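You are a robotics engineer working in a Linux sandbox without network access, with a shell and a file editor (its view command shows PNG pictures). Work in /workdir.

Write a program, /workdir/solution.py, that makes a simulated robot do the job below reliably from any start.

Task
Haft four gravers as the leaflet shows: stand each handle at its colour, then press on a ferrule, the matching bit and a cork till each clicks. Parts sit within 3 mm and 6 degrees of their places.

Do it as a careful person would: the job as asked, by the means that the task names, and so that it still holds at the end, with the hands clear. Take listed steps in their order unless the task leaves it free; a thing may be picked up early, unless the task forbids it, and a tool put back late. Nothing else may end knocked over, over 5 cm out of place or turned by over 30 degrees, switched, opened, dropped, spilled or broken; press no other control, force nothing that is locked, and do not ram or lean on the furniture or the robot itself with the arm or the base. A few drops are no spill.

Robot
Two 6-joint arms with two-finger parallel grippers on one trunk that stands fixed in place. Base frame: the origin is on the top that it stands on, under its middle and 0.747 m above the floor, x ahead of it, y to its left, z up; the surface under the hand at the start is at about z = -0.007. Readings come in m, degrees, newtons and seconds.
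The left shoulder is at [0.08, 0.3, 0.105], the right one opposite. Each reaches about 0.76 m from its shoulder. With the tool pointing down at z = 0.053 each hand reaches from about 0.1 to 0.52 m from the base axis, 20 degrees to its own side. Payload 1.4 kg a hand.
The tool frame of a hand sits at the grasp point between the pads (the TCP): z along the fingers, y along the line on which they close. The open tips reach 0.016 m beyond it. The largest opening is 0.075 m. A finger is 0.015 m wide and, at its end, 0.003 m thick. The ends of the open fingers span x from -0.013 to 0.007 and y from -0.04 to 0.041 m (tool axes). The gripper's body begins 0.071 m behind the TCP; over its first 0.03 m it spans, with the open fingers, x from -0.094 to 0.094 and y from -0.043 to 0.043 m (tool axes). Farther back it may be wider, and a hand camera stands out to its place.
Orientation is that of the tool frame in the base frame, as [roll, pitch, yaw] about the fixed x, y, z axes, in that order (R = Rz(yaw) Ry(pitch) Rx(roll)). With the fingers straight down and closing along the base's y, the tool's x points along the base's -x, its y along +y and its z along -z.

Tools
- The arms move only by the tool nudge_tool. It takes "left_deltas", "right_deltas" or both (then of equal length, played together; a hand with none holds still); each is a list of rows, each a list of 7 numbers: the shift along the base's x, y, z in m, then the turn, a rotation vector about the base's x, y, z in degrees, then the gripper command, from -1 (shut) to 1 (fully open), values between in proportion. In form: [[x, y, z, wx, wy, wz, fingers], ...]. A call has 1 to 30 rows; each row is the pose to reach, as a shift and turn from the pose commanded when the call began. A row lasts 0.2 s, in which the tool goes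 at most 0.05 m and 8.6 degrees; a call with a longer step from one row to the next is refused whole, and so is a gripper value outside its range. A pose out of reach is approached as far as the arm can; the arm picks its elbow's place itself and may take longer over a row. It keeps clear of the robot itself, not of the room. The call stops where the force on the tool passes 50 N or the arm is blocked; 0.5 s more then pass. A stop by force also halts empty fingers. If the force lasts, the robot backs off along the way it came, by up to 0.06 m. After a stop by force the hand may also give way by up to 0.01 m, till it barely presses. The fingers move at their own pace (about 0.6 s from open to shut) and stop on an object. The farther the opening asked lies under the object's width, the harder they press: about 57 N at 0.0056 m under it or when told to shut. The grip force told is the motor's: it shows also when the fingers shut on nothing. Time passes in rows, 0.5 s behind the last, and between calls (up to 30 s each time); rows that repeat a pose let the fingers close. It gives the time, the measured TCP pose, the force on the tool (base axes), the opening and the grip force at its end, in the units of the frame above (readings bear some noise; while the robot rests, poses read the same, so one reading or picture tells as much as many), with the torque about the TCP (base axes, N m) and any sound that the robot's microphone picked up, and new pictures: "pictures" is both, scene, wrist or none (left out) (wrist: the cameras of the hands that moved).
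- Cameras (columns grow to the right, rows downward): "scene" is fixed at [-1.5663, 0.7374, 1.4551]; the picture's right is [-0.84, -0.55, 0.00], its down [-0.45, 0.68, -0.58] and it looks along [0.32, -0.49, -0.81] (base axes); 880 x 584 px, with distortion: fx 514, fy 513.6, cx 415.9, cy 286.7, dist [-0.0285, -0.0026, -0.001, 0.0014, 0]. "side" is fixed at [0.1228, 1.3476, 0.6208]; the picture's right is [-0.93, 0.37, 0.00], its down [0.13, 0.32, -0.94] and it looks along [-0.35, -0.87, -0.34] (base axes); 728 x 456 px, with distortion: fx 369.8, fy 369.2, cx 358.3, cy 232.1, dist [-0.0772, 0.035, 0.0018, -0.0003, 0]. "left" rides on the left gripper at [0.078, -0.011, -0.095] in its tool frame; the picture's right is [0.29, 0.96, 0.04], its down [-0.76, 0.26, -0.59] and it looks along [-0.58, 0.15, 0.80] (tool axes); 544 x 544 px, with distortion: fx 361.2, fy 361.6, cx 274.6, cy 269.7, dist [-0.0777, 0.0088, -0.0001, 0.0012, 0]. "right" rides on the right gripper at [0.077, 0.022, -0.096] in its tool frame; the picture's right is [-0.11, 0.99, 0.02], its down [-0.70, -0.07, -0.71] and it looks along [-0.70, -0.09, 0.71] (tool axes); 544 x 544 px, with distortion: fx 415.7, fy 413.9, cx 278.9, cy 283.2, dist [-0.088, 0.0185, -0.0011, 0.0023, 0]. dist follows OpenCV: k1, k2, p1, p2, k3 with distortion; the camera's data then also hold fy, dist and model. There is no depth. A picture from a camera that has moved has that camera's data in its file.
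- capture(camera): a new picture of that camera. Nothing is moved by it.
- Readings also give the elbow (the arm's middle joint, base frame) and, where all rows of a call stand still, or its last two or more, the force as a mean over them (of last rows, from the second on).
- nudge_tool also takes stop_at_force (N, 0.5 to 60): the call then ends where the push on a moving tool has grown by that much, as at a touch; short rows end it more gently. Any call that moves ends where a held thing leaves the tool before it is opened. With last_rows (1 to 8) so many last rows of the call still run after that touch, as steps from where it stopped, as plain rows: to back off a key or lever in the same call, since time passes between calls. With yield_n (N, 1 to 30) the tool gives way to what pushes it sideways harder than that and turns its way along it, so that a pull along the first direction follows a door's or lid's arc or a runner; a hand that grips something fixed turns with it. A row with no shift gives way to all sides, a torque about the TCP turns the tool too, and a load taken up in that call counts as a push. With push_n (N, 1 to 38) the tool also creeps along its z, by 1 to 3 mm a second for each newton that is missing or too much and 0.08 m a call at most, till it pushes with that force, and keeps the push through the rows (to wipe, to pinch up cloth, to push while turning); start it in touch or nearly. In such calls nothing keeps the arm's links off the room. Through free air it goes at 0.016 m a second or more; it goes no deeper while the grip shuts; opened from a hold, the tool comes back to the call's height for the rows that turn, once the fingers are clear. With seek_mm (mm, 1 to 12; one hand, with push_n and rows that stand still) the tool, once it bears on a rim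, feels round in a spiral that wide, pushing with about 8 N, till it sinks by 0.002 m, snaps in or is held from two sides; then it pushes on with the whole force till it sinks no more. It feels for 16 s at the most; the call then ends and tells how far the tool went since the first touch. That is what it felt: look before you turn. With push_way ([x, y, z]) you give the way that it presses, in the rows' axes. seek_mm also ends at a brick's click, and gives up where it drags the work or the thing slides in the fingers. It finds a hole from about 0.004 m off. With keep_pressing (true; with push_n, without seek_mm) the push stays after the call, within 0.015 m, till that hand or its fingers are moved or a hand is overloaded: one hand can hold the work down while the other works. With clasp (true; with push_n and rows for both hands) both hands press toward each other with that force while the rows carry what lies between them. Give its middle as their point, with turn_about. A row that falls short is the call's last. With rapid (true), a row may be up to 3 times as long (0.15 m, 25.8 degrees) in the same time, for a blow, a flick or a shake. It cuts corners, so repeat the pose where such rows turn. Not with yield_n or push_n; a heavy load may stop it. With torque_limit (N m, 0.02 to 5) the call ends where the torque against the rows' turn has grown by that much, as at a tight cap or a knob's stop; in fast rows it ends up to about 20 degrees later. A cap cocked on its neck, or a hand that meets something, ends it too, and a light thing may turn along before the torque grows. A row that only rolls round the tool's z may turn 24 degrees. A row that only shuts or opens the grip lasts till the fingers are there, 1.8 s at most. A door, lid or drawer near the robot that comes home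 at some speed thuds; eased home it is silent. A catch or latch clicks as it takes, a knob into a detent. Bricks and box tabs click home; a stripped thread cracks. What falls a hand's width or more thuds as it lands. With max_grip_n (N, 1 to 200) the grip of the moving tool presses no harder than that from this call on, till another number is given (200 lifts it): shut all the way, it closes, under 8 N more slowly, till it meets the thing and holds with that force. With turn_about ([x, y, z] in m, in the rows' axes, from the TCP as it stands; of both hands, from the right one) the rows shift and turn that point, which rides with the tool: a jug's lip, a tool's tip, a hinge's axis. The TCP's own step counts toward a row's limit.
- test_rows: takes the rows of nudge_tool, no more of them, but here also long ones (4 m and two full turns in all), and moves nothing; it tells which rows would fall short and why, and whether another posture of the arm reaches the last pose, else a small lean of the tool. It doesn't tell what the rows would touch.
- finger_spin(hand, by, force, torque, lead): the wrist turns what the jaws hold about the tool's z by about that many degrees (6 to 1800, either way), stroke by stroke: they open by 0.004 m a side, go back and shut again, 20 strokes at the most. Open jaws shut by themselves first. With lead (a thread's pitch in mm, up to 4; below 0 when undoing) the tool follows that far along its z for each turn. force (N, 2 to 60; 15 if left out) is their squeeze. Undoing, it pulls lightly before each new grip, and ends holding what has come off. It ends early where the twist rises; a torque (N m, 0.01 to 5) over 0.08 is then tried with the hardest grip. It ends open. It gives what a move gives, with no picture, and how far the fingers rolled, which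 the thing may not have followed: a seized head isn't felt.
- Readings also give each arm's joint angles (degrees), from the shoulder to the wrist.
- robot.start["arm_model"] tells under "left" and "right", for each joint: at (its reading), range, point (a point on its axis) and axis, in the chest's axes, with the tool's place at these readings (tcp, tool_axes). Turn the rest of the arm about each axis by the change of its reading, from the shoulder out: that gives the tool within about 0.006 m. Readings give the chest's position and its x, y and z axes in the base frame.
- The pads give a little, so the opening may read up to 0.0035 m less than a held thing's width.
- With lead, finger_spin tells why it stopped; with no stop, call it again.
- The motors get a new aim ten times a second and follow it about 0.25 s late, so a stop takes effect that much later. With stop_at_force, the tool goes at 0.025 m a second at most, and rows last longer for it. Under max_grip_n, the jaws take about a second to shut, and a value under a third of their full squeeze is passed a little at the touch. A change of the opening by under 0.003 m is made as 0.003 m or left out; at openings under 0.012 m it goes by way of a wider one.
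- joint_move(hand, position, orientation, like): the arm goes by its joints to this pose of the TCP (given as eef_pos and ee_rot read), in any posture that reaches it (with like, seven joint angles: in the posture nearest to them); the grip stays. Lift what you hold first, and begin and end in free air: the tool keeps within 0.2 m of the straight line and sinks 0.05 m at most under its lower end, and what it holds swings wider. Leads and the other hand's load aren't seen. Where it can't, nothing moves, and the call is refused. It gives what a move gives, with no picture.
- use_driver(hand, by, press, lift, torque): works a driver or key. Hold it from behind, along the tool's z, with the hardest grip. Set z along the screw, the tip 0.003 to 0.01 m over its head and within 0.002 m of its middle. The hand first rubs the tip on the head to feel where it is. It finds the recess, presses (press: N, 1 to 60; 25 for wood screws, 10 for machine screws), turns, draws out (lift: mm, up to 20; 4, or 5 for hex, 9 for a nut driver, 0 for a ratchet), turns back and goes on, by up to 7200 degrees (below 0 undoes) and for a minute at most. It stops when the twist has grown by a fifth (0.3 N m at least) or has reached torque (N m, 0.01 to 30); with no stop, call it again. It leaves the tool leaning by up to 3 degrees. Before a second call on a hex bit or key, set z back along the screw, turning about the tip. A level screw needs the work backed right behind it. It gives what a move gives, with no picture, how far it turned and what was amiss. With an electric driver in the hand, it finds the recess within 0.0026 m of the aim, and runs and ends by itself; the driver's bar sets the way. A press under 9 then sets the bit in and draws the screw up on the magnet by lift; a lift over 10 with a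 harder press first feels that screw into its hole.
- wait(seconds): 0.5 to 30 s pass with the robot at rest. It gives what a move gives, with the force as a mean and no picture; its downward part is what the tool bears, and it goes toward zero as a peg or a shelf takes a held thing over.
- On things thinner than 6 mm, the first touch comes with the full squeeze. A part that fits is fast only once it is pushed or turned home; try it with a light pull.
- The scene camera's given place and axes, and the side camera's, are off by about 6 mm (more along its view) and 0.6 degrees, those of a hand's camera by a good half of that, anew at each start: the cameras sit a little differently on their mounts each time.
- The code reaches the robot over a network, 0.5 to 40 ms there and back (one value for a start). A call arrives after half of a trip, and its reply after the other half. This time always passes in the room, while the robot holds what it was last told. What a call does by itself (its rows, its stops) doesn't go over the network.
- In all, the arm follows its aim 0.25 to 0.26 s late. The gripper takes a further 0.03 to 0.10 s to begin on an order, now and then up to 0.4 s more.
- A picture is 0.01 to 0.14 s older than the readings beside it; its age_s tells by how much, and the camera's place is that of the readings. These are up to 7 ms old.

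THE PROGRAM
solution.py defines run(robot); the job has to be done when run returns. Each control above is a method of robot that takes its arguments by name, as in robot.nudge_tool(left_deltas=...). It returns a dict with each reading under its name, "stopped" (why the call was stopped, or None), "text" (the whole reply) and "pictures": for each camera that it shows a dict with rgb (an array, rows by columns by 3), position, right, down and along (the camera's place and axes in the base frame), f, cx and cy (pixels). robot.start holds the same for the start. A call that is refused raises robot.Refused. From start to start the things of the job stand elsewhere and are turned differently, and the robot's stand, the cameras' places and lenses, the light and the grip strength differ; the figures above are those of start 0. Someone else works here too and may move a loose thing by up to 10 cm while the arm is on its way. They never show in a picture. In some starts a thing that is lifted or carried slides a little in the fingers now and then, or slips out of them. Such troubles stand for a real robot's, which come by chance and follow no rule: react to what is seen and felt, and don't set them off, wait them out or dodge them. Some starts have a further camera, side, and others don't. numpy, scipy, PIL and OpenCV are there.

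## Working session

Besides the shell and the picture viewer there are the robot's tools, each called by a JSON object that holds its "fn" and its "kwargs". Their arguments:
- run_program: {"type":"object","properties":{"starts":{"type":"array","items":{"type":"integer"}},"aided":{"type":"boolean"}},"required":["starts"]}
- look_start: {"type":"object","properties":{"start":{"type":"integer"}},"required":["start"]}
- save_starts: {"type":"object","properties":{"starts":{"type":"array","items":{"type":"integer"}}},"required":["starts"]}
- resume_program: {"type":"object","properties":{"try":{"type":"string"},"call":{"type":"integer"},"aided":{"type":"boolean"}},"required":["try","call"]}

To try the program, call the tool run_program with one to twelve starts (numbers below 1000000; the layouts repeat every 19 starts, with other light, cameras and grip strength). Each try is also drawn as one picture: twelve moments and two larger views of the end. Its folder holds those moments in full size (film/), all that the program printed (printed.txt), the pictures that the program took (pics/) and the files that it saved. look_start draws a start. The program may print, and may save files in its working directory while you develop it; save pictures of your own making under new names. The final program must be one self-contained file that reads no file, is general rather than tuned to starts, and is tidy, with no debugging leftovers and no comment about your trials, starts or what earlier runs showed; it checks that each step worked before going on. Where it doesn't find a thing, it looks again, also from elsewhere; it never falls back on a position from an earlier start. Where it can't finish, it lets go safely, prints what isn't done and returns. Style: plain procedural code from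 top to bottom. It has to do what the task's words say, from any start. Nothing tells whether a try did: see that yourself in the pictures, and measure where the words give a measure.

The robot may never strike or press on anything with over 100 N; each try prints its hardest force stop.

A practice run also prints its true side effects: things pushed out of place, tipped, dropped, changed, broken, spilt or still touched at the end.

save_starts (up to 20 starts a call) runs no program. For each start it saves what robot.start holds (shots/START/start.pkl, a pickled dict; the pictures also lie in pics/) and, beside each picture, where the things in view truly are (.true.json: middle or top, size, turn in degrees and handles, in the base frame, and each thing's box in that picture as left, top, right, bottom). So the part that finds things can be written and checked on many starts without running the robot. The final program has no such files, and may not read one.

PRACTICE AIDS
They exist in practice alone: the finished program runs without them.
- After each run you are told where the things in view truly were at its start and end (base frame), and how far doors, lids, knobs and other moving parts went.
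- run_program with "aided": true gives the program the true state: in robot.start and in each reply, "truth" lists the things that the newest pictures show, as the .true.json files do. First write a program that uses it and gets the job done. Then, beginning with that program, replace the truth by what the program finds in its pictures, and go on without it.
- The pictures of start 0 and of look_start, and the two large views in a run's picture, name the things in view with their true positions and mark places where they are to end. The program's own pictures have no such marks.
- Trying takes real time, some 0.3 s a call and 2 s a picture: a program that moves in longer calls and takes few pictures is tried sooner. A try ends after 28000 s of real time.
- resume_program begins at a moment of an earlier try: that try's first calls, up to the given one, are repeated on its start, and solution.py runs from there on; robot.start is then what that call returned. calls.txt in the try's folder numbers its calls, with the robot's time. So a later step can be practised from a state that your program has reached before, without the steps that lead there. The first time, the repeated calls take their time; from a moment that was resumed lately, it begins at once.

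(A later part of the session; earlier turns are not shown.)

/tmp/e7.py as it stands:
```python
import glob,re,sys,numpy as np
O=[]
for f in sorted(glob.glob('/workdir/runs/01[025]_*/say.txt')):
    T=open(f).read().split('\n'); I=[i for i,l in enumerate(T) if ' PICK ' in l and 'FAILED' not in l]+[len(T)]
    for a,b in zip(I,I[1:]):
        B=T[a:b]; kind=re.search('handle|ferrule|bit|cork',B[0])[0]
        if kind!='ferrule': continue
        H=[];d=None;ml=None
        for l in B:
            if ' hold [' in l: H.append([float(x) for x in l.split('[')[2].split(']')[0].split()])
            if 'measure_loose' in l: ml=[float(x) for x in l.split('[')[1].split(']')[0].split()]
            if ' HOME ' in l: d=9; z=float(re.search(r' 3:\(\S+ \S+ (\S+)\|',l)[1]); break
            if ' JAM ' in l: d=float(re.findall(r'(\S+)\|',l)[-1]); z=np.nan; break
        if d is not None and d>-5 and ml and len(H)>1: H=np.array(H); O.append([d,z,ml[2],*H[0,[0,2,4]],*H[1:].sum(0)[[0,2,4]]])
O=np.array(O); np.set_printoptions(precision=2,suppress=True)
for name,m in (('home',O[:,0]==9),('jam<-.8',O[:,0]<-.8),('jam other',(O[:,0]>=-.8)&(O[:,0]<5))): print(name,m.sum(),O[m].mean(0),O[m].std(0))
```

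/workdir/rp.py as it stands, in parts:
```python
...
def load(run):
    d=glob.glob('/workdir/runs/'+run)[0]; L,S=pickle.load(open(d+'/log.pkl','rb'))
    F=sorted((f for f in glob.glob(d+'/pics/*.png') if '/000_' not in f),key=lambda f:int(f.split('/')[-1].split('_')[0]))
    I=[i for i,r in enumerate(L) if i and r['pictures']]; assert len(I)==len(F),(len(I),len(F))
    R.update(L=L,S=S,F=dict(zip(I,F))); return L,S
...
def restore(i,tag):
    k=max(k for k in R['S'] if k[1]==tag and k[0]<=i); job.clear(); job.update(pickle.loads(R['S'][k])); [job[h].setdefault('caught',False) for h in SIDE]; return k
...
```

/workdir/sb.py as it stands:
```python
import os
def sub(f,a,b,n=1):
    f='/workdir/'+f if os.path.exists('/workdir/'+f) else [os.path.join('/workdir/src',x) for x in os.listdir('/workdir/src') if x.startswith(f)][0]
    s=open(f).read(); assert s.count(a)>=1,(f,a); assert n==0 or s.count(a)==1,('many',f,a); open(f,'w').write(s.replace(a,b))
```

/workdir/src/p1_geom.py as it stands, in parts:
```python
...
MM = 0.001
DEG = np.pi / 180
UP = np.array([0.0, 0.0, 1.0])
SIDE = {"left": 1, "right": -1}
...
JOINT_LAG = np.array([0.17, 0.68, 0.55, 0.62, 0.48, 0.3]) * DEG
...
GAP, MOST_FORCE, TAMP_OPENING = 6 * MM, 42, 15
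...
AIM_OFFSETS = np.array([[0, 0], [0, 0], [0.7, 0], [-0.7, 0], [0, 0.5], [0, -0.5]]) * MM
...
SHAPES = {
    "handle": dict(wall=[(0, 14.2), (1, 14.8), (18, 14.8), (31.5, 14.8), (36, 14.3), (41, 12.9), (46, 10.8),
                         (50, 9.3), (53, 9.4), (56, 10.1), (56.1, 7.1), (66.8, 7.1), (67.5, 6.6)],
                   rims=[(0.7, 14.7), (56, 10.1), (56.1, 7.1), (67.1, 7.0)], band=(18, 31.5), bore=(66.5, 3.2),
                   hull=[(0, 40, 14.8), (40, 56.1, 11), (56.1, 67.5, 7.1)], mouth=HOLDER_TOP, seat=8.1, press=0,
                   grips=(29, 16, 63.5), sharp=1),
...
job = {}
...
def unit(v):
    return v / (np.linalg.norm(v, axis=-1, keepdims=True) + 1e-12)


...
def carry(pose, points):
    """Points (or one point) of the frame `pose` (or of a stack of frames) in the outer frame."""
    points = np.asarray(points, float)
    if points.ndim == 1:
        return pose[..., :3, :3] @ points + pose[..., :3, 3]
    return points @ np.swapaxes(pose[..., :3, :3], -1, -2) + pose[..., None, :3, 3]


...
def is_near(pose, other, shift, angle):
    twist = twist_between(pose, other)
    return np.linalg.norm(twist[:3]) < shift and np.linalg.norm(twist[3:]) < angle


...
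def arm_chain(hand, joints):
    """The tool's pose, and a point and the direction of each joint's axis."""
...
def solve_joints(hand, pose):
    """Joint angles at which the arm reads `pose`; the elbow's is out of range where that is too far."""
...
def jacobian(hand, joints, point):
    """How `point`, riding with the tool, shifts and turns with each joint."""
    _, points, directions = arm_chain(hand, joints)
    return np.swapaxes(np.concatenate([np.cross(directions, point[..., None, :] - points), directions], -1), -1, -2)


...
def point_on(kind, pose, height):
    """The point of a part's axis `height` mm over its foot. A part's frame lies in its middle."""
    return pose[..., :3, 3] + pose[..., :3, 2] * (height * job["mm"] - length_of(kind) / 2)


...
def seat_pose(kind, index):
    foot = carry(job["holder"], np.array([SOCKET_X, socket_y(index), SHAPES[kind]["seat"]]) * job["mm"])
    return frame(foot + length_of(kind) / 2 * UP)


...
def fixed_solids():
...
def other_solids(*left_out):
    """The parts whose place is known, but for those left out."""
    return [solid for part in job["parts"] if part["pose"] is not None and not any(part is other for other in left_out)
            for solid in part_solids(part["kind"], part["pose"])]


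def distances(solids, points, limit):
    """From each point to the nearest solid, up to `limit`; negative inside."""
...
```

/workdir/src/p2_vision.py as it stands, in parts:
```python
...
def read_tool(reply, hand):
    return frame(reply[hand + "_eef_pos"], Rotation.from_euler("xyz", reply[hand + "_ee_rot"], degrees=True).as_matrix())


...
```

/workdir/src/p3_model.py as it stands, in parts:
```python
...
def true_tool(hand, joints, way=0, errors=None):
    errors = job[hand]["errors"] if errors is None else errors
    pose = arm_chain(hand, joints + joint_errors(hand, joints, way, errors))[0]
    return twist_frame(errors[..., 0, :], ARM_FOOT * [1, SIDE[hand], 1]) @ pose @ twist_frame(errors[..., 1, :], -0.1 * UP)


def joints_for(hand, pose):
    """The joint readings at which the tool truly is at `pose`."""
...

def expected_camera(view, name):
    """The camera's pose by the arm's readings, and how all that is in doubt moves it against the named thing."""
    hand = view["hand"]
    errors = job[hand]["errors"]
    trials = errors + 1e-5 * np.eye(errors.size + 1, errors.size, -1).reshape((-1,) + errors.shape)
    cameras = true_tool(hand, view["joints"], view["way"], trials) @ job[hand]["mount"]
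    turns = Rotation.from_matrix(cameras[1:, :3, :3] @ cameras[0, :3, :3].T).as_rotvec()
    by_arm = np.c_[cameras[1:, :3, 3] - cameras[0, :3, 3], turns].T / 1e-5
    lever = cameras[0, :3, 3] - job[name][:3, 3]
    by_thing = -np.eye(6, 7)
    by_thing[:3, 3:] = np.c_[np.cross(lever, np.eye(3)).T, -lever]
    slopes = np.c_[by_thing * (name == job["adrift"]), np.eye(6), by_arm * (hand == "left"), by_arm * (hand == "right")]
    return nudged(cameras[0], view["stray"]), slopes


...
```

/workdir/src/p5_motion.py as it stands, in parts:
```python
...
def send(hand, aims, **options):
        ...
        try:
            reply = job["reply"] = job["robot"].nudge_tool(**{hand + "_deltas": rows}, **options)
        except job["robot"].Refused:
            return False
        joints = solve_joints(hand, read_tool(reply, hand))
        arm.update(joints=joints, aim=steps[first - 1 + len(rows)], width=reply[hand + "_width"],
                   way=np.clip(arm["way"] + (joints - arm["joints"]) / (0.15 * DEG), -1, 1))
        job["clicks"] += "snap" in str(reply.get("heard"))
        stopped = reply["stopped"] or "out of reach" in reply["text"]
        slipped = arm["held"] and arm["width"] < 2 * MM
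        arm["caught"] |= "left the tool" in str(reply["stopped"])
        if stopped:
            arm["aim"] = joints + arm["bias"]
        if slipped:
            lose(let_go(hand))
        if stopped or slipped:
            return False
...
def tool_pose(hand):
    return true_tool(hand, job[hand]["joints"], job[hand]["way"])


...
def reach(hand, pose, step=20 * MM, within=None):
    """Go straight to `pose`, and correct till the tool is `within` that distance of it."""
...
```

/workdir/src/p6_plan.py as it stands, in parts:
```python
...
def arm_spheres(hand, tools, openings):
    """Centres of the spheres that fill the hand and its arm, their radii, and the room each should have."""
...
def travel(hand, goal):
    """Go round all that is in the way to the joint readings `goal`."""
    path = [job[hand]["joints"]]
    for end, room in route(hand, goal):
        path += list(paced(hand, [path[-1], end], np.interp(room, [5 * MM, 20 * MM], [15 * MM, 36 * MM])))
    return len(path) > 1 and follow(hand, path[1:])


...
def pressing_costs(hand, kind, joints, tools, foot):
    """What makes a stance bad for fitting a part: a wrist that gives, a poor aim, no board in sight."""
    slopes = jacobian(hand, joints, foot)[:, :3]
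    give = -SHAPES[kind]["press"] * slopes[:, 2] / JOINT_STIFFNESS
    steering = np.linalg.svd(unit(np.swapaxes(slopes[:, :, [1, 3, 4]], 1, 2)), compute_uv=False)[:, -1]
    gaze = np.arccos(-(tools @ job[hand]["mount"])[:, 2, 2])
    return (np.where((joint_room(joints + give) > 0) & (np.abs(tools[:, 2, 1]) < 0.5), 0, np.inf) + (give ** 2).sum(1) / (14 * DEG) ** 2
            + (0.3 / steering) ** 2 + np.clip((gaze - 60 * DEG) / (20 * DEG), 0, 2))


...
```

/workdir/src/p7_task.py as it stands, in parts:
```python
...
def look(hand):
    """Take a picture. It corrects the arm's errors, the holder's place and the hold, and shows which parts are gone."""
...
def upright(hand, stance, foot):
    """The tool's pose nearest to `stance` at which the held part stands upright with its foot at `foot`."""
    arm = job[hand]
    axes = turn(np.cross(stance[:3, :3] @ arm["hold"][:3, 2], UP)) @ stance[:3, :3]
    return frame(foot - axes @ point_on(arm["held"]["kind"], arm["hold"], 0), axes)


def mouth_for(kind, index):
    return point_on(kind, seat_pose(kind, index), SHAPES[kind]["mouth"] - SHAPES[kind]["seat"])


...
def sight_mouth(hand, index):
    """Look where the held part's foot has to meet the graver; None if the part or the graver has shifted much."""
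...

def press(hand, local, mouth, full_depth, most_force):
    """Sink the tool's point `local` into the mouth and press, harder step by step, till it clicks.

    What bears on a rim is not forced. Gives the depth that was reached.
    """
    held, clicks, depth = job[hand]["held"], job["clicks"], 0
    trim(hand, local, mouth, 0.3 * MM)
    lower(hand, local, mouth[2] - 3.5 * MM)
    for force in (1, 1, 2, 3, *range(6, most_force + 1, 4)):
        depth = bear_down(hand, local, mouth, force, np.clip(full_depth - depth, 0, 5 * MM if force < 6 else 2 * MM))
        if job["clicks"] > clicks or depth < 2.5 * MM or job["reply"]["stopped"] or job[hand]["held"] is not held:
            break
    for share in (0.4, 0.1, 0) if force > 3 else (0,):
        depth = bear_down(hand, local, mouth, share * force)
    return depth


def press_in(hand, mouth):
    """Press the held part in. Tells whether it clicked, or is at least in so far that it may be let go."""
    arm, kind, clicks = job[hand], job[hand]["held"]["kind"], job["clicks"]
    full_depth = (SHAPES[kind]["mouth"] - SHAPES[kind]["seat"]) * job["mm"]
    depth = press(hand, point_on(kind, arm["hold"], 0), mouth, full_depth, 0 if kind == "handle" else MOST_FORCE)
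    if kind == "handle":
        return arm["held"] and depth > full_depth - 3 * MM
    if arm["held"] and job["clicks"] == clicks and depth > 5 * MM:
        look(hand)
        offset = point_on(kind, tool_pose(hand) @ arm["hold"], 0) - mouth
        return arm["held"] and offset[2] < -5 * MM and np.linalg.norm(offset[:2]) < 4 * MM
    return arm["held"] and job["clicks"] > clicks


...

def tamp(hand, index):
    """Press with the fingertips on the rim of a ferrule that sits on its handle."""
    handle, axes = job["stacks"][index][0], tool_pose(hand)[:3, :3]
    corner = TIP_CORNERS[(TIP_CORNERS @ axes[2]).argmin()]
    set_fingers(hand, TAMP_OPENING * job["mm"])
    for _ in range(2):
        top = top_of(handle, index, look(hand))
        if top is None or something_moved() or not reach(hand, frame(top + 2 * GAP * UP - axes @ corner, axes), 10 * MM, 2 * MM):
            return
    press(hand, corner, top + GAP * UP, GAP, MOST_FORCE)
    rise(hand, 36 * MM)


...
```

```bash
cd /workdir && sed -i 's/if d is not None and d>-5:/if d is not None and d>-5 and ml and len(H)>1:/' /tmp/e7.py && python /tmp/e7.py; grep -n "caught" src/*.py | cut -c1-120
```

```text
home 49 [  9.   -10.58  -0.06  -0.2   -0.05  -0.02  -0.04   0.12   0.01] [0.   0.49 0.05 0.18 0.16 0.58 0.1  0.13 1.3 ]
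jam<-.8 4 [-1.23   nan -0.03 -0.17  0.53 -0.4  -0.75  1.43  0.35] [0.33  nan 0.04 0.08 0.91 0.44 0.48 0.87 0.49]
jam other 30 [ 0.05   nan -0.07 -0.33  0.01 -0.12 -0.01  0.11 -0.01] [0.69  nan 0.05 0.3  0.62 0.38 0.1  0.16 0.84]
src/p5_motion.py:17:                         opening=FULL_OPENING, width=robot.start[hand + "_width"], held=None, caught
src/p5_motion.py:43:        arm["caught"] |= "left the tool" in str(reply["stopped"])
src/p7_task.py:58:    """The hold as it was or, if the fingers lost the part and caught it again, as it may be now."""
src/p7_task.py:62:    return [other for other in slid if arm["caught"] and suits_opening(hand, arm["held"]["kind"], othe
src/p7_task.py:80:    job[hand].update(hold=np.linalg.inv(tool) @ part["pose"], caught=False)
src/p7_task.py:218:            arm.update(held=part, caught=False)
src/p7_task.py:373:        if arm["held"] and arm["caught"]:
```

```bash
cd /workdir && cat > /tmp/ed.py <<'E'
import sys; sys.path.insert(0,'/workdir')
from sb import sub
s=open('/workdir/src/p7_task.py').read()
a=s.index('def press_in('); b=s.index('def tamp(')
s=s[:a]+'''def is_in(hand, mouth, depth, clicks):
    """Whether the held part has clicked since that count, or is at least in so far that it may be let go."""
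    arm, kind = job[hand], job[hand]["held"]["kind"]
    if kind == "handle":
        return depth > full_depth(kind) - 3 * MM
    if job["clicks"] > clicks or depth < 5 * MM:
        return job["clicks"] > clicks
    look(hand)
    offset = point_on(kind, tool_pose(hand) @ arm["hold"], 0) - mouth
    return arm["held"] and offset[2] < -5 * MM and np.linalg.norm(offset[:2]) < 4 * MM


def fit_to_graver(hand, goal, attempt):
    """Tells whether the held part could be brought onto the goal's graver."""
    arm, index, stance = job[hand], goal["index"], goal["tool"]
    kind, clicks, depth = arm["held"]["kind"], job["clicks"], 0
    if (stance @ arm["hold"])[2, 2] < 0:
        arm["hold"] = arm["hold"] * [1, -1, -1, 1]
    if not travel(hand, joints_for(hand, upright(hand, stance, mouth_for(kind, index) + 20 * MM * UP))):
        return False
    mouth = sight_mouth(hand, index)
    away = unit((stance @ arm["mount"])[:3, 2] * [1, 1, 0])
    for along, across in AIM_OFFSETS * (1 + 0.5 * attempt):
        if mouth is None or not arm["held"] or not reach(hand, upright(hand, stance, mouth + GAP * UP), 10 * MM, 2 * MM):
            return False
        mouth = sight_mouth(hand, index)
        if mouth is not None and is_near(tool_pose(hand), upright(hand, stance, mouth + GAP * UP), 4.5 * MM, 2.5 * DEG):
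            if kind == "ferrule":
                # The later it touched the rim, the nearer to the camera it is than it looks.
                along += 0.65 * np.clip(depth + 0.5 * MM, -1.5 * MM, 2.5 * MM)
            aim = mouth + along * away + across * np.cross(UP, away)
            depth = press(hand, point_on(kind, arm["hold"], 0), aim, full_depth(kind), 0 if kind == "handle" else MOST_FORCE)
            if arm["held"] and is_in(hand, mouth, depth, clicks):
                return True
    return False


'''+s[b:]
open('/workdir/src/p7_task.py','w').write(s)
sub('p7','''def mouth_for(kind, index):
    return point_on(kind, seat_pose(kind, index), SHAPES[kind]["mouth"] - SHAPES[kind]["seat"])
''','''def full_depth(kind):
    return (SHAPES[kind]["mouth"] - SHAPES[kind]["seat"]) * job["mm"]


def mouth_for(kind, index):
    return point_on(kind, seat_pose(kind, index), 0) + full_depth(kind) * UP
''')
sub('p7','def press(hand, local, mouth, full_depth, most_force):','def press(hand, local, mouth, most_depth, most_force):')
sub('p7','np.clip(full_depth - depth, 0','np.clip(most_depth - depth, 0')
sub('p6','''    gaze = np.arccos(-(tools @ job[hand]["mount"])[:, 2, 2])
''','''    cameras = tools @ job[hand]["mount"]
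    gaze, sight = np.arccos(-cameras[:, 2, 2]), unit(foot - cameras[:, :3, 3])
    blind = (sight[:, 2] < -np.cos(16 * DEG)) | ((sight * cameras[:, :3, 2]).sum(1) < np.cos(34 * DEG))
''')
sub('p6','(20 * DEG), 0, 2))','(20 * DEG), 0, 2) + 2 * blind)')
sub('p6','a poor aim, no board in sight."""','a poor aim, no sight of the board or the foot."""')
E
python /tmp/ed.py; cat > /tmp/e8.py <<'E'
import sys; sys.path.insert(0,'/workdir')
from rp import *
L,S=load('015_start23'); restore(539,'look'); h='right'
print('leaflet',job['leaflet'][:3,3],job['leaflet'][:3,1], carry(job['leaflet'],[.1485,0,0]))
for i in range(529,543):
    q=solve_joints(h,read_tool(L[i],h)); T=true_tool(h,q); c,r,m=arm_spheres(h,T,L[i][h+'_width']); F=fixed_solids()+other_solids()
    D=np.array([distances([s],c,.2)-r for s in F]); D=D[:,-22:]; k=np.unravel_index(D.argmin(),D.shape)
    print(i,(T[:3,3]*1000).round(),(q/DEG).round(),L[i][h+'_ft_force'],'solid',k[0],'sphere',k[1]-22,'%.0f'%(D.min()*1000),(D[4,-10:]*1000).round())
E
python /tmp/e8.py | cut -c1-190
```

```text
leaflet [ 0.46 -0.08  0.  ] [0.21 0.98 0.  ] [ 0.53 -0.1   0.13]
529 [ 408. -185.   54.] [ 12.  20.  98.  58.  58. -80.] [-1.5, 0.2, 0.6] solid 4 sphere -1 26 [164. 164. 164. 164. 164. 157. 120. 100.  53.  26.]
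530 [ 409. -188.   23.] [ 11.  22. 103.  51.  59. -80.] [0.5, -0.2, 0.7] solid 4 sphere -1 11 [164. 164. 164. 164. 164. 144. 105.  85.  38.  11.]
531 [ 413. -189.   24.] [ 12.  22. 102.  51.  60. -80.] [-1.0, -0.6, -0.8] solid 4 sphere -1 11 [164. 164. 164. 164. 164. 144. 105.  85.  38.  11.]
532 [ 416. -187.   28.] [ 12.  22. 102.  52.  59. -81.] [-1.5, -0.3, -0.5] solid 4 sphere -1 11 [164. 164. 164. 164. 164. 144. 105.  85.  38.  11.]
533 [ 409. -187.   29.] [ 12.  22. 101.  54.  59. -81.] [-0.9, -0.2, -0.5] solid 4 sphere -1 12 [164. 164. 164. 164. 164. 144. 105.  86.  39.  12.]
534 [ 414. -187.   31.] [ 12.  23. 100.  54.  59. -81.] [-1.1, -0.8, -0.6] solid 4 sphere -1 11 [164. 164. 164. 164. 164. 143. 104.  84.  38.  11.]
535 [ 416. -186.   33.] [ 12.  23. 100.  54.  59. -81.] [-2.6, 0.5, -1.3] solid 4 sphere -1 11 [164. 164. 164. 164. 164. 143. 105.  84.  38.  11.]
536 [ 411. -187.   35.] [ 12.  23.  99.  56.  59. -81.] [-1.4, 0.2, -0.8] solid 4 sphere -1 11 [164. 164. 164. 164. 164. 143. 105.  85.  39.  11.]
537 [ 416. -186.   38.] [ 12.  23.  98.  56.  59. -81.] [-1.9, 0.0, 0.2] solid 4 sphere -1 11 [164. 164. 164. 164. 164. 143. 105.  85.  38.  11.]
538 [ 411. -186.   21.] [ 12.  27.  97.  58.  59. -81.] [-0.8, -1.1, 0.0] solid 4 sphere -1 -4 [164. 164. 164. 164. 164. 127.  88.  70.  24.  -4.]
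539 [ 408. -187.   23.] [ 12.  27.  96.  59.  59. -81.] [-1.5, -0.5, 0.5] solid 4 sphere -1 -4 [164. 164. 164. 164. 164. 126.  87.  70.  24.  -4.]
540 [ 408. -186.   25.] [ 12.  27.  96.  60.  59. -81.] [-1.9, 0.4, 0.9] solid 4 sphere -1 -3 [164. 164. 164. 164. 164. 127.  88.  71.  25.  -3.]
541 [ 408. -186.   24.] [ 12.  27.  96.  60.  59. -81.] [0.0, -0.2, 1.0] solid 4 sphere -1 -4 [164. 164. 164. 164. 164. 126.  88.  70.  25.  -4.]
542 [ 410. -187.   57.] [ 12.  27.  88.  69.  59. -81.] [-0.6, -0.3, -0.8] solid 4 sphere -1 6 [164. 164. 164. 164. 164. 133.  96.  80.  35.   6.]
```

```bash
cd /workdir && grep -c "def is_in\|blind" src/p7_task.py src/p6_plan.py; cat > /tmp/e8.py <<'E'
import sys; sys.path.insert(0,'/workdir')
from rp import *
L,S=load('015_start23'); h='right'
for i in list(range(513,516))+list(range(524,541)):
    b=L[i+1]['before'][h]; print(i,'q',(b['joints']/DEG)[1:5],'aim-q',((b['aim']-b['joints'])/DEG)[1:5],'bias',(b['bias']/DEG)[1:5],'lag',(b['lag']/DEG)[1:5])
print([ (i,r['text'].split('\n')[0][:150]) for i,r in enumerate(L) if i and r['stopped']])
for i in range(519,525):
    b=L[i+1]['before'][h]; print(i,len(L[i]['args'].get('right_deltas',[])),'q',(b['joints']/DEG),'aim-q',((b['aim']-b['joints'])/DEG))
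E
python /tmp/e8.py | cut -c1-190
```

```text
src/p7_task.py:1
src/p6_plan.py:2
513 q [-14.55 144.82  44.31  58.92] aim-q [ 0.02  0.4  -0.03 -1.51] bias [ 0.22 -0.56  1.    0.61] lag [0.64 0.56 0.66 0.44]
514 q [ -8.66 149.19  34.92  58.47] aim-q [ 1.23  0.12  0.27 -1.71] bias [ 0.27 -0.55  0.99  0.55] lag [0.69 0.57 0.67 0.5 ]
515 q [ -8.72 149.23  34.42  59.66] aim-q [ 0.33 -0.59  0.41 -0.64] bias [ 0.27 -0.55  1.    0.49] lag [0.69 0.57 0.66 0.56]
524 q [ 10.43  92.66  71.34 117.69] aim-q [-0.51  0.78 -0.81  0.79] bias [ 0.27 -0.46  0.88  0.37] lag [0.52 0.49 0.53 0.52]
525 q [  2.62 104.28  74.62  58.81] aim-q [-0.   -0.09  1.26 -0.14] bias [ 0.3  -0.48  0.86  0.37] lag [0.49 0.47 0.52 0.52]
526 q [  2.62 104.28  74.62  58.81] aim-q [-0.   -0.09  1.26 -0.14] bias [ 0.3  -0.48  0.86  0.37] lag [0.49 0.47 0.52 0.52]
527 q [20.3  98.16 58.38 58.47] aim-q [-0.19  0.84 -2.07  0.03] bias [ 0.3  -0.48  0.86  0.37] lag [0.49 0.47 0.52 0.52]
528 q [20.3  98.16 58.38 58.47] aim-q [-0.19  0.84 -2.07  0.03] bias [ 0.21 -0.41  0.79  0.4 ] lag [0.41 0.41 0.59 0.5 ]
529 q [20.3  98.16 58.38 58.47] aim-q [-0.19  0.84 -2.07  0.03] bias [ 0.21 -0.41  0.79  0.4 ] lag [0.41 0.41 0.59 0.5 ]
530 q [ 22.07 103.01  51.46  58.52] aim-q [-0.06  1.47 -2.01 -0.43] bias [ 0.13 -0.34  0.71  0.4 ] lag [0.33 0.47 0.66 0.5 ]
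531 q [ 22.13 102.49  51.28  59.64] aim-q [ 0.07  0.17 -1.02  0.06] bias [ 0.13 -0.34  0.71  0.34] lag [0.33 0.48 0.66 0.44]
532 q [ 22.31 101.5   51.67  59.4 ] aim-q [-0.04  0.64 -0.87 -0.62] bias [ 0.13 -0.27  0.64  0.28] lag [0.33 0.41 0.74 0.5 ]
533 q [ 22.37 101.08  54.11  58.97] aim-q [ 0.07  0.15 -0.46 -0.71] bias [ 0.13 -0.27  0.56  0.22] lag [0.33 0.42 0.66 0.56]
534 q [ 22.79 100.04  54.16  59.17] aim-q [-0.28  0.76 -1.82  0.03] bias [ 0.05 -0.2   0.56  0.22] lag [0.25 0.35 0.66 0.56]
535 q [22.81 99.57 54.13 59.14] aim-q [ 0.03  0.27 -0.63  0.25] bias [ 0.05 -0.19  0.56  0.22] lag [0.25 0.36 0.66 0.56]
536 q [22.98 98.77 56.34 59.18] aim-q [-0.12  0.61 -0.65  0.18] bias [ 0.05 -0.14  0.49  0.22] lag [0.25 0.42 0.59 0.56]
537 q [23.15 97.83 56.37 59.11] aim-q [-0.12  0.8  -1.38  0.29] bias [ 0.05 -0.07  0.49  0.22] lag [0.25 0.35 0.59 0.56]
538 q [26.52 96.89 57.77 59.21] aim-q [ 0.46  0.86 -0.91  0.12] bias [ 0.05 -0.07  0.49  0.22] lag [0.25 0.35 0.59 0.56]
539 q [26.82 96.06 59.47 59.18] aim-q [ 0.95  0.76 -1.21  0.26] bias [ 0.05 -0.07  0.49  0.22] lag [0.25 0.35 0.59 0.56]
540 q [26.72 95.85 59.77 58.86] aim-q [ 1.06  0.97 -1.51  0.57] bias [ 0.05 -0.07  0.49  0.22] lag [0.25 0.35 0.59 0.56]
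[(201, 'time_s: 378.5'), (521, 'time_s: 896.8')]
519 6 q [  0.87 -14.9  142.36  47.76  62.46 105.37] aim-q [-0.91 -0.08 -0.92  1.39 -0.68 -0.7 ]
520 1 q [  0.92 -15.01 142.45  47.63  62.49 105.48] aim-q [-0.96  0.02 -1.02  1.52 -0.71 -0.81]
521 30 q [ 17.62   0.35 116.73  39.68  88.64  99.07] aim-q [ 0.07  0.37 -0.52  0.96  0.39  0.62]
522 5 q [ 17.97  -2.65 114.48  45.13  88.63  99.11] aim-q [ 0.4  -0.39 -1.11  1.55  1.1   1.31]
523 27 q [ 28.64  10.43  92.66  71.34 117.69 -47.27] aim-q [-0.02 -0.51  0.78 -0.81  0.79 -0.71]
524 1 q [ 28.64  10.43  92.66  71.34 117.69 -47.27] aim-q [-0.02 -0.51  0.78 -0.81  0.79 -0.71]
```

```bash
cd /workdir && cat > t9.py <<'E'
from rp import *
np.set_printoptions(precision=1)
for run in ('015_start23','015_start20','015_start21','015_start24','015_start25','015_start27','015_start51'):
  L,S=load(run)
  stops=[i for i,r in enumerate(L) if i and (r['stopped'] or 'out of reach' in r['text'])]
  for h in SIDE:
    A=[];Y=[];end=min([i for i in stops if h+'_deltas' in L[i]['args']]+[len(L)-1])
    for i in range(1,end):
        if h+'_deltas' not in L[i]['args']: continue
        a,b=L[i]['before'][h],L[i+1]['before'][h]; d=b['joints']-a['joints']
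        if np.abs(d).max()<8*DEG or np.linalg.norm(L[i][h+'_ft_force'])>5: continue
        T=arm_chain(h,b['joints'])[0]; Ji=np.linalg.inv(jacobian(h,b['joints'],T[:3,3])); Ji[:,3:]=Ji[:,3:]@T[:3,:3]
        ok=np.abs(d)>2*DEG
        A.append(np.c_[Ji*np.repeat([MM,DEG],3),np.eye(6)*DEG,np.diag(b['way'])*DEG][ok]); Y.append((b['aim']-b['joints'])[ok])
    A=np.vstack(A)/DEG;Y=np.concatenate(Y)/DEG
    def fit(m): x=np.linalg.solve(A[:,m].T@A[:,m]+np.diag((.2/np.r_[5,5,5,2,2,2,[.3]*6,[3]*6][m])**2),A[:,m].T@Y); return x,(A[:,m]@x-Y).std()
    x,s=fit(np.arange(18)); T0=read_tool(L[0],h); E=Rotation.from_matrix(np.diag([-1,1,-1.]).T@T0[:3,:3]).as_rotvec()/DEG
    print(run[-2:],h[0],'off',x[:6],'bias',x[6:12],'sd %.2f offonly %.2f biasonly %.2f'%(s,fit(np.r_[0:6,12:18])[1],fit(np.r_[6:18])[1]),'cmd0',T0[:3,3]*1000-x[:3],E-x[3:6])
E
python t9.py
```

```text
23 l off [-0.7 -0.6  0.3  0.2 -0.   0.5] bias [-0.2  0.2 -0.1  0.2  0.   0.4] sd 0.34 offonly 0.35 biasonly 0.36 cmd0 [396.8 295.4 121.9] [ 0.4  0.9 -0.7]
23 r off [-1.  -1.7  0.5  0.6  0.6  0.3] bias [-0.  -0.  -0.   0.1 -0.1  0. ] sd 0.40 offonly 0.40 biasonly 0.64 cmd0 [ 399.6 -292.8  119.5] [-1.3  0.8 -0.2]
20 l off [ 0.9 -0.1  0.1 -0.   0.1 -0.1] bias [ 0.1  0.   0.2 -0.1  0.  -0.1] sd 0.33 offonly 0.33 biasonly 0.34 cmd0 [397.5 294.5 114.4] [0.7 0.3 0.1]
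20 r off [-0.2 -0.2  1.5  0.  -0.2  0.5] bias [ 0.   0.2  0.1 -0.2 -0.  -0.4] sd 0.37 offonly 0.38 biasonly 0.39 cmd0 [ 398.4 -294.6  119.4] [-0.6  1.5 -0.4]
21 l off [ 0.7  0.4 -0.   0.1  0.   0.1] bias [-0.   0.   0.  -0.  -0.   0.2] sd 0.31 offonly 0.32 biasonly 0.32 cmd0 [396.2 294.2 123.3] [ 0.6  0.8 -0.3]
21 r off [ 0.1  0.2 -0.2 -0.1 -0.   0.3] bias [-0.   0.2 -0.1  0.2  0.  -0.2] sd 0.32 offonly 0.32 biasonly 0.33 cmd0 [ 396.3 -295.   128.9] [-0.4  1.5  0. ]
24 l off [ 0.  -0.2  1.1  0.1  0.1  0.1] bias [ 0.   0.1  0.3 -0.2  0.   0.1] sd 0.36 offonly 0.37 biasonly 0.38 cmd0 [397.8 294.8 107. ] [ 0.5  0.3 -0.2]
24 r off [ 0.3  0.  -0.6  0.1 -0.   0. ] bias [-0.  -0.1 -0.1  0.3 -0.  -0. ] sd 0.27 offonly 0.28 biasonly 0.29 cmd0 [ 397.6 -294.7  120.8] [-0.8  1.3  0.1]
25 l off [-0.3 -0.7  1.6  0.  -0.  -0.3] bias [-0.   0.2  0.3 -0.2  0.  -0.3] sd 0.35 offonly 0.36 biasonly 0.37 cmd0 [396.7 295.4 114.4] [0.5 0.9 0.1]
25 r off [ 0.   0.1  0.8 -0.1 -0.1  0. ] bias [ 0.   0.1  0.2  0.  -0.1 -0. ] sd 0.32 offonly 0.33 biasonly 0.33 cmd0 [ 396.7 -294.1  120.7] [-0.8  1.7  0.2]
27 l off [ 1.1 -0.4  0.9 -0.1 -0.  -0.4] bias [ 0.  -0.1  0.3 -0.2 -0.  -0.3] sd 0.35 offonly 0.36 biasonly 0.36 cmd0 [395.5 294.8 114.2] [0.8 0.9 0.2]
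27 r off [-0.7  0.3  0.9  0.   0.1 -0.2] bias [-0.2  0.2  0.1 -0.2  0.   0. ] sd 0.31 offonly 0.33 biasonly 0.33 cmd0 [ 398.7 -295.6  119. ] [-0.6  1.4  0.2]
51 l off [0.2 0.  0.3 0.1 0.  0.6] bias [ 0.   0.1  0.  -0.   0.   0.6] sd 0.31 offonly 0.32 biasonly 0.32 cmd0 [391.3 294.4 117.6] [ 0.5  2.  -0.9]
51 r off [ 0.1 -0.4  0.6 -0.1  0.1  0.6] bias [ 0.1  0.1  0.2 -0.2  0.1 -0.3] sd 0.32 offonly 0.33 biasonly 0.34 cmd0 [ 398.5 -294.3  119.6] [-0.6  1.1 -0.4]
```

```bash
cd /workdir && cat > t10.py <<'E'
from rp import *
tot=[]
for run in sorted(d.split('/')[-1] for d in glob.glob('runs/01[25]_*')):
  L,S=load(run); out=[]
  stops=[i for i,r in enumerate(L) if i and (r['stopped'] or 'out of reach' in r['text'])]
  for h in SIDE:
    end=min([i for i in stops if h+'_deltas' in L[i]['args']]+[len(L)-1]); off=np.zeros(6); lag=JOINT_LAG.copy(); EA=[];EB=[]
    for i in range(1,end):
        a,b=L[i]['before'][h],L[i+1]['before'][h]
        if h+'_deltas' not in L[i]['args'] or (a['lag']==b['lag']).all(): continue
        d=b['joints']-a['joints']; m=(a['bias']!=b['bias']); way=np.sign((b['bias']-a['bias'])*(b['lag']-a['lag'])); m&=way!=0
        T=arm_chain(h,b['joints'])[0]; Ji=np.linalg.inv(jacobian(h,b['joints'],T[:3,3])); Ji[:,3:]=Ji[:,3:]@T[:3,:3]
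        r=b['aim']-b['joints']; sa=(r-a['bias'])*way-a['lag']; sb=(r-Ji@off)*way-lag
        EA.append(np.where(m,sa,np.nan)); EB.append(np.where(m,sb,np.nan))
        sb=np.clip(sb,-JOINT_LAG,JOINT_LAG)*m; lag=np.clip(lag+.12*sb,.3*JOINT_LAG,3*JOINT_LAG); off+=np.linalg.solve(Ji,.12*sb*way)
    if len(EA)>40: out.append([np.nanmean(np.abs(np.array(E)))/DEG for E in(EA,EB)]); tot.append([np.nanmean(np.abs(np.array(E)),0)/DEG for E in(EA,EB)])
  print(run[-2:],np.ravel(out),end='; ')
print(); print(np.mean(tot,0))
E
python t10.py
```

```text
11 [0.19 0.19 0.24 0.25]; 12 [0.24 0.26 0.2  0.22]; 14 [0.22 0.22 0.19 0.21]; 15 [0.25 0.26 0.22 0.24]; 16 [0.23 0.25]; 17 [0.21 0.25]; 18 [0.23 0.25 0.25 0.25]; 29 [0.33 0.38 0.2  0.21]; 32 [0.33 0.24 0.15 0.16]; 20 [0.2  0.24 0.2  0.22]; 21 [0.21 0.21 0.19 0.19]; 22 [0.23 0.25 0.19 0.2 ]; 23 [0.2  0.22 0.44 0.3 ]; 24 [0.22 0.22 0.21 0.23]; 25 [0.2  0.21 0.19 0.18]; 26 [0.19 0.19 0.37 0.22]; 27 [0.21 0.21 0.21 0.23]; 35 [0.24 0.33 0.38 0.35]; 37 [0.22 0.25 0.22 0.26]; 49 [0.19 0.2 ]; 51 [0.21 0.23 0.15 0.17]; 
[[0.14 0.25 0.29 0.26 0.18 0.22]
 [0.15 0.25 0.3  0.26 0.18 0.22]]
```

```bash
cd /workdir && cat > t10.py <<'E'
from rp import *
D=[]
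for run in sorted(d.split('/')[-1] for d in glob.glob('runs/01[025]_*')):
  L,S=load(run)
  stops=[i for i,r in enumerate(L) if i and (r['stopped'] or 'out of reach' in r['text'])]
  for h in SIDE:
    end=min([i for i in stops if h+'_deltas' in L[i]['args']]+[len(L)-1]); E=[]
    for i in range(1,end):
        a,b=L[i]['before'][h],L[i+1]['before'][h]
        if h+'_deltas' not in L[i]['args'] or (a['lag']==b['lag']).all(): continue
        way=np.sign((b['bias']-a['bias'])*(b['lag']-a['lag']))
        T=arm_chain(h,b['joints'])[0]; Ji=np.linalg.inv(jacobian(h,b['joints'],T[:3,3])); Ji[:,3:]=Ji[:,3:]@T[:3,:3]
        E.append((b['aim']-b['joints'],way,Ji))
    if len(E)>40: D.append(E)
for gb,go,c in ((.12,0,1),(0,.12,1),(.06,.06,1),(.08,.04,1),(.1,.05,1),(.12,.06,1),(.1,.1,1),(.06,.06,2),(.1,.05,2),(.2,.05,2),(.3,.05,2)):
    out=[];big=[]
    for E in D:
        off=np.zeros(6); bias=np.zeros(6); lag=JOINT_LAG.copy(); X=[]
        for r,way,Ji in E:
            s=(r-bias-Ji@off)*way-lag; X+=list(np.abs(s[way!=0])/DEG)
            s=np.clip(s,-c*JOINT_LAG,c*JOINT_LAG)*(way!=0); lag=np.clip(lag+.12*s,.3*JOINT_LAG,3*JOINT_LAG); off+=np.linalg.solve(Ji,go*s*way); bias+=gb*s*way
        out.append(np.mean(X)); big.append(np.mean(np.array(X)>.8))
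    print(gb,go,c,'%.3f'%np.mean(out),np.sort(out)[-4:],'big %.3f'%np.mean(big))
E
python t10.py
```

```text
0.12 0 1 0.229 [0.37 0.38 0.44 0.47] big 0.028
0 0.12 1 0.233 [0.3  0.33 0.35 0.38] big 0.025
0.06 0.06 1 0.220 [0.3  0.32 0.34 0.35] big 0.021
0.08 0.04 1 0.221 [0.33 0.33 0.35 0.36] big 0.022
0.1 0.05 1 0.221 [0.31 0.34 0.34 0.36] big 0.022
0.12 0.06 1 0.221 [0.3  0.33 0.34 0.35] big 0.022
0.1 0.1 1 0.222 [0.28 0.31 0.34 0.35] big 0.021
0.06 0.06 2 0.221 [0.29 0.31 0.34 0.36] big 0.020
0.1 0.05 2 0.222 [0.3  0.32 0.35 0.36] big 0.021
0.2 0.05 2 0.227 [0.31 0.33 0.36 0.36] big 0.024
0.3 0.05 2 0.234 [0.31 0.34 0.37 0.37] big 0.026
```

```bash
cd /workdir && grep -h "out of reach" runs/01*/say.txt | head -2; cat > /tmp/e9.py <<'E'
import sys; sys.path.insert(0,'/workdir')
from rp import *
np.set_printoptions(precision=1)
for run,s0 in (('015_start23',201),('015_start23',521),('015_start35',523),('012_start32',615),('010_start1',224),('012_start12',None)):
    L,S=load(run)
    if s0 is None: s0=[i for i,r in enumerate(L) if 'out of reach' in r['text']][0]; print([l for l in L[s0]['text'].split('\n') if 'reach' in l])
    h=[h for h in SIDE if h+'_deltas' in L[s0]['args']][0]
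    stops=[i for i,r in enumerate(L) if i>s0 and (r['stopped'] or 'out of reach' in r['text'])]
    A=[];Y=[];end=min([i for i in stops if h+'_deltas' in L[i]['args']]+[len(L)-1])
    def JI(q): T=arm_chain(h,q)[0]; Ji=np.linalg.inv(jacobian(h,q,T[:3,3])); Ji[:,3:]=Ji[:,3:]@T[:3,:3]; return Ji*np.repeat([MM,DEG],3)
    for i in range(s0+1,end):
        if h+'_deltas' not in L[i]['args']: continue
        a,b=L[i]['before'][h],L[i+1]['before'][h]; d=b['joints']-a['joints']
        if np.abs(d).max()<8*DEG or np.linalg.norm(L[i][h+'_ft_force'])>5: continue
        ok=np.abs(d)>2*DEG
        A.append(np.c_[JI(b['joints']),np.diag(b['way'])*DEG][ok]); Y.append((b['aim']-b['joints'])[ok])
    if not A: continue
    x=np.linalg.lstsq(np.vstack(A),np.concatenate(Y),rcond=None)[0]; b=L[s0+1]['before'][h]
    print(run,s0,len(A),x[:6],'expected',np.linalg.solve(JI(b['joints']),b['aim']-b['joints']))
E
python /tmp/e9.py
```

```text
458    !! ["right hand out of reach, approached as far as the arm can: row 4 (row 4: the arm would meet the robot's body; "]
559    !! ["left hand out of reach, approached as far as the arm can: row 5 (row 5: the arm would meet the robot's body; s"]
015_start23 201 15 [-0.   1.2  4.4 -0.3 -0.6  0.1] expected [ 0.6 -0.9  0.7 -0.2 -0.2  0.1]
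015_start23 521 36 [-0.3 -1.  -1.   0.6 -0.4  0.6] expected [-0.4 -0.9 -0.9  0.7 -0.5  0.6]
015_start35 523 35 [ 0.1 -1.   1.9 -0.3 -0.3 -0.2] expected [ 0.2 -0.9  1.5 -0.1 -0.2 -0.1]
012_start32 615 150 [ 0.1  0.2  1.9 -0.2 -0.5 -0.3] expected [-0.3 -0.1  1.1 -0.  -0.2 -0. ]
010_start1 224 24 [ 1.1  0.5  0.4 -0.2 -0.1  0.2] expected [ 0.5  0.8  1.1  0.1 -0.2 -0. ]
["left hand out of reach, approached as far as the arm can: row 5 (row 5: the arm would meet the robot's body; short by 0.006 m and 0.0 degrees)"]
012_start12 559 4 [ 3.   0.2 11.1  0.4  0.1 -0.4] expected [ 0.3 -0.2  1.3  0.1 -0.  -0.1]
```

```bash
cd /workdir && wc -l src/*.py && cat src/p5_motion.py
```

```text
  349 src/p1_geom.py
  268 src/p2_vision.py
  107 src/p3_model.py
  247 src/p4_find.py
  180 src/p5_motion.py
  329 src/p6_plan.py
  431 src/p7_task.py
 1911 total


# ---------------------------------------------------------------- moving
# Friction holds each joint back from its aim by bias + lag * (direction of its last motion).

def begin(robot):
    job.clear()
    job.update(robot=robot, mm=MM, holder_known=False, sockets=[None] * 4, stacks=[[], [], [], []], failures=[], clicks=0,
               random=np.random.default_rng(0),
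               parts=[dict(kind=kind, colour=colour if shape["band"] else None, pose=None, last=None, sought=False, home=None, foreseen=None)
                      for kind, shape in SHAPES.items() for colour in COLOURS])
    for hand in SIDE:
        tool, picture = read_tool(robot.start, hand), robot.start["pictures"][hand]
        axes = Rotation.from_matrix(np.c_[picture["right"], picture["down"], picture["along"]]).as_matrix()
        joints = solve_joints(hand, tool)
        job[hand] = dict(joints=joints, aim=joints, way=np.zeros(6), bias=np.zeros(6), lag=JOINT_LAG.copy(),
                         opening=FULL_OPENING, width=robot.start[hand + "_width"], held=None, caught=False, gain=np.ones(3),
                         errors=np.zeros((6, 6)), mount=np.linalg.inv(tool) @ frame(picture["position"], axes))


def send(hand, aims, **options):
    """Play a row for each joint aim. Tells whether all were played, and nothing slipped out of the fingers."""
    arm = job[hand]
    grip = float(np.clip(2 * arm["opening"] / FULL_OPENING - 1, -1, 1))
    steps = [arm["aim"]]
    for aim in aims:
        twist = twist_between(*arm_chain(hand, [steps[-1], aim])[0])
        count = max(np.linalg.norm(twist[:3]) / 0.048, np.linalg.norm(twist[3:]) / (8.2 * DEG))
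        steps += list(np.linspace(steps[-1], aim, 2 + int(count))[1:])
    for first in range(1, len(steps), 30):
        start, *poses = arm_chain(hand, steps[first - 1:first + 30])[0]
        rows = [(twist_between(start, pose) / np.repeat([1, DEG], 3)).tolist() + [grip] for pose in poses]
        try:
            reply = job["reply"] = job["robot"].nudge_tool(**{hand + "_deltas": rows}, **options)
        except job["robot"].Refused:
            return False
        joints = solve_joints(hand, read_tool(reply, hand))
        arm.update(joints=joints, aim=steps[first - 1 + len(rows)], width=reply[hand + "_width"],
                   way=np.clip(arm["way"] + (joints - arm["joints"]) / (0.15 * DEG), -1, 1))
        job["clicks"] += "snap" in str(reply.get("heard"))
        stopped = reply["stopped"] or "out of reach" in reply["text"]
        slipped = arm["held"] and arm["width"] < 2 * MM
        arm["caught"] |= "left the tool" in str(reply["stopped"])
        if stopped:
            arm["aim"] = joints + arm["bias"]
        if slipped:
            lose(let_go(hand))
        if stopped or slipped:
            return False
    return True


def lead_along(hand, path):
    """Aims that make the joints follow `path` in spite of their friction."""
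    arm = job[hand]
    pending = np.clip(arm["aim"] - arm["joints"] - arm["bias"], -1.5 * arm["lag"], 1.5 * arm["lag"])
    if np.abs(path[-1] - arm["joints"]).max() > 1.5 * DEG:
        pending *= 0
    lead, last, aims = np.zeros(6), arm["joints"], []
    for joints in path:
        way = np.sign(joints - last) * (np.abs(joints - last) > JOINT_STEP)
        lead = np.where(way, way * np.maximum(arm["lag"], way * pending), lead)
        last = np.where(way, joints, last)
        aims.append(np.where(lead, joints, last) + arm["bias"] + lead)
    return aims


def follow(hand, path, **options):
    """Go through free air along a path of joint readings, and learn the joints' friction from where it ends."""
    arm = job[hand]
    before, aims = arm["joints"], lead_along(hand, path)
    if not send(hand, aims + aims[-1:], **options):
        return False
    way = np.sign(aims[-1] - path[-1] - arm["bias"])
    short = (arm["aim"] - arm["joints"] - arm["bias"]) * way - arm["lag"]
    short = np.clip(short, -JOINT_LAG, JOINT_LAG) * (np.abs(arm["joints"] - before) > 0.2 * DEG)
    arm["lag"] = np.clip(arm["lag"] + 0.12 * short, 0.3 * JOINT_LAG, 3 * JOINT_LAG)
    arm["bias"] = arm["bias"] + 0.12 * short * way
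    return True


def tool_pose(hand):
    return true_tool(hand, job[hand]["joints"], job[hand]["way"])


def paced(hand, corners, step):
    """Rows along the straight joint paths between `corners`, at most `step` long, with a soft start and end."""
    fine = np.vstack([np.linspace(a, b, 40) for a, b in zip(corners, corners[1:])])
    poses = arm_chain(hand, fine)[0]
    angles = Rotation.from_matrix(poses[1:, :3, :3] @ np.swapaxes(poses[:-1, :3, :3], 1, 2)).magnitude()
    way = np.r_[0, np.cumsum(np.maximum(np.linalg.norm(np.diff(poses[:, :3, 3], axis=0), axis=1), 0.3 * angles) + 1e-9)]
    speeds = np.ones(1)
    while speeds.sum() * step / 3 < way[-1]:
        count = np.arange(1, len(speeds) + 2)
        speeds = np.minimum(3, np.minimum(count, count[::-1]))
    marks = np.cumsum(speeds) / speeds.sum() * way[-1]
    return np.stack([np.interp(marks, way, column) for column in fine.T], 1)


def straight_path(hand, pose):
    """Joint readings that take the tool along a straight line to `pose`."""
    arm = job[hand]
    start = tool_pose(hand)
    path = joints_for(hand, nudged(start, np.linspace(0, 1, 7)[1:, None] * twist_between(start, pose)))
    play = arm["errors"][5]
    ahead = path - arm["joints"] - play * arm["way"]
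    return [arm["joints"], *(path - play * np.clip(arm["way"] + ahead / (0.05 * DEG), -1, 1))]


def reach(hand, pose, step=20 * MM, within=None):
    """Go straight to `pose`, and correct till the tool is `within` that distance of it."""
    for _ in range(1 if within is None else 3):
        path = straight_path(hand, pose)
        if joint_room(np.array(path[1:])).min() < 0 or not follow(hand, paced(hand, path, step)):
            return False
        if within is None or is_near(tool_pose(hand), pose, within, within / 0.03):
            break
    return True


def trim(hand, local, goal, within):
    """Bring the tool's point `local` over `goal` by the wrist, which makes the finest steps."""
    arm = job[hand]
    for attempt in range(8):
        point = carry(tool_pose(hand), local)
        slopes = jacobian(hand, arm["joints"], point)[:3] * [0, 1, 0, 1, 1, 0]
        turns = np.linalg.solve(slopes.T @ slopes + 0.015 ** 2 * np.eye(6), slopes.T @ (goal - point))
        height, turns[1] = -slopes[2, 1] * turns[1], 0
        turns *= np.linalg.norm(slopes * turns, axis=0) > within * (1 + 0.12 * attempt)
        if not turns.any():
            return
        if height < 2.5 * MM:
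            turns[1] = (GAP - height) / slopes[2, 1]
        follow(hand, [arm["joints"] + turns])


def lower(hand, local, height):
    """Lower the tool's point `local` to this height by the shoulder alone, which keeps it on its line."""
    joints, point = job[hand]["joints"], carry(tool_pose(hand), local)
    angle = (height - point[2]) / min(jacobian(hand, joints, point)[2, 1], -0.1)
    aims = lead_along(hand, np.linspace(joints, joints + angle * np.eye(6)[1], 7)[1:])
    return send(hand, aims + aims[-1:])


def push(hand, point, force, shift=np.zeros(3)):
    """Press straight down with `force` at `point`, as it would be after this shift."""
    arm = job[hand]
    slopes = jacobian(hand, arm["joints"], point)
    per_metre = np.linalg.inv(slopes)[:, :3]
    aim = (arm["joints"] + arm["bias"] + per_metre @ shift - force * slopes[2] / JOINT_STIFFNESS
           + arm["lag"] * np.tanh(2 * per_metre @ unit(shift - 3 * MM * UP * (force > 0))))
    aims = paced(hand, [arm["aim"], np.clip(aim, JOINT_LOW, JOINT_HIGH)], 12 * MM)
    return send(hand, [*aims, aims[-1], aims[-1]])


def set_fingers(hand, opening, **options):
    job[hand]["opening"] = opening
    send(hand, [job[hand]["aim"]] * 4, **options)


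def photograph(hand):
    arm = job[hand]
    send(hand, [arm["aim"]], pictures="wrist")
    view = make_view(job["reply"], hand)
    view["image"] *= arm["gain"]
    arm["view"] = dict(view, joints=arm["joints"], way=arm["way"])
    return arm["view"]


def let_go(hand):
    """Count the held part as lying where it now is."""
    arm = job[hand]
    part, arm["held"] = arm["held"], None
    part["pose"] = tool_pose(hand) @ arm["hold"]
    return part


def lose(part):
    part.update(pose=None, last=part["pose"][:3, 3], sought=False)
    job["stacks"] = [[other for other in stack if other is not part] for stack in job["stacks"]]
```

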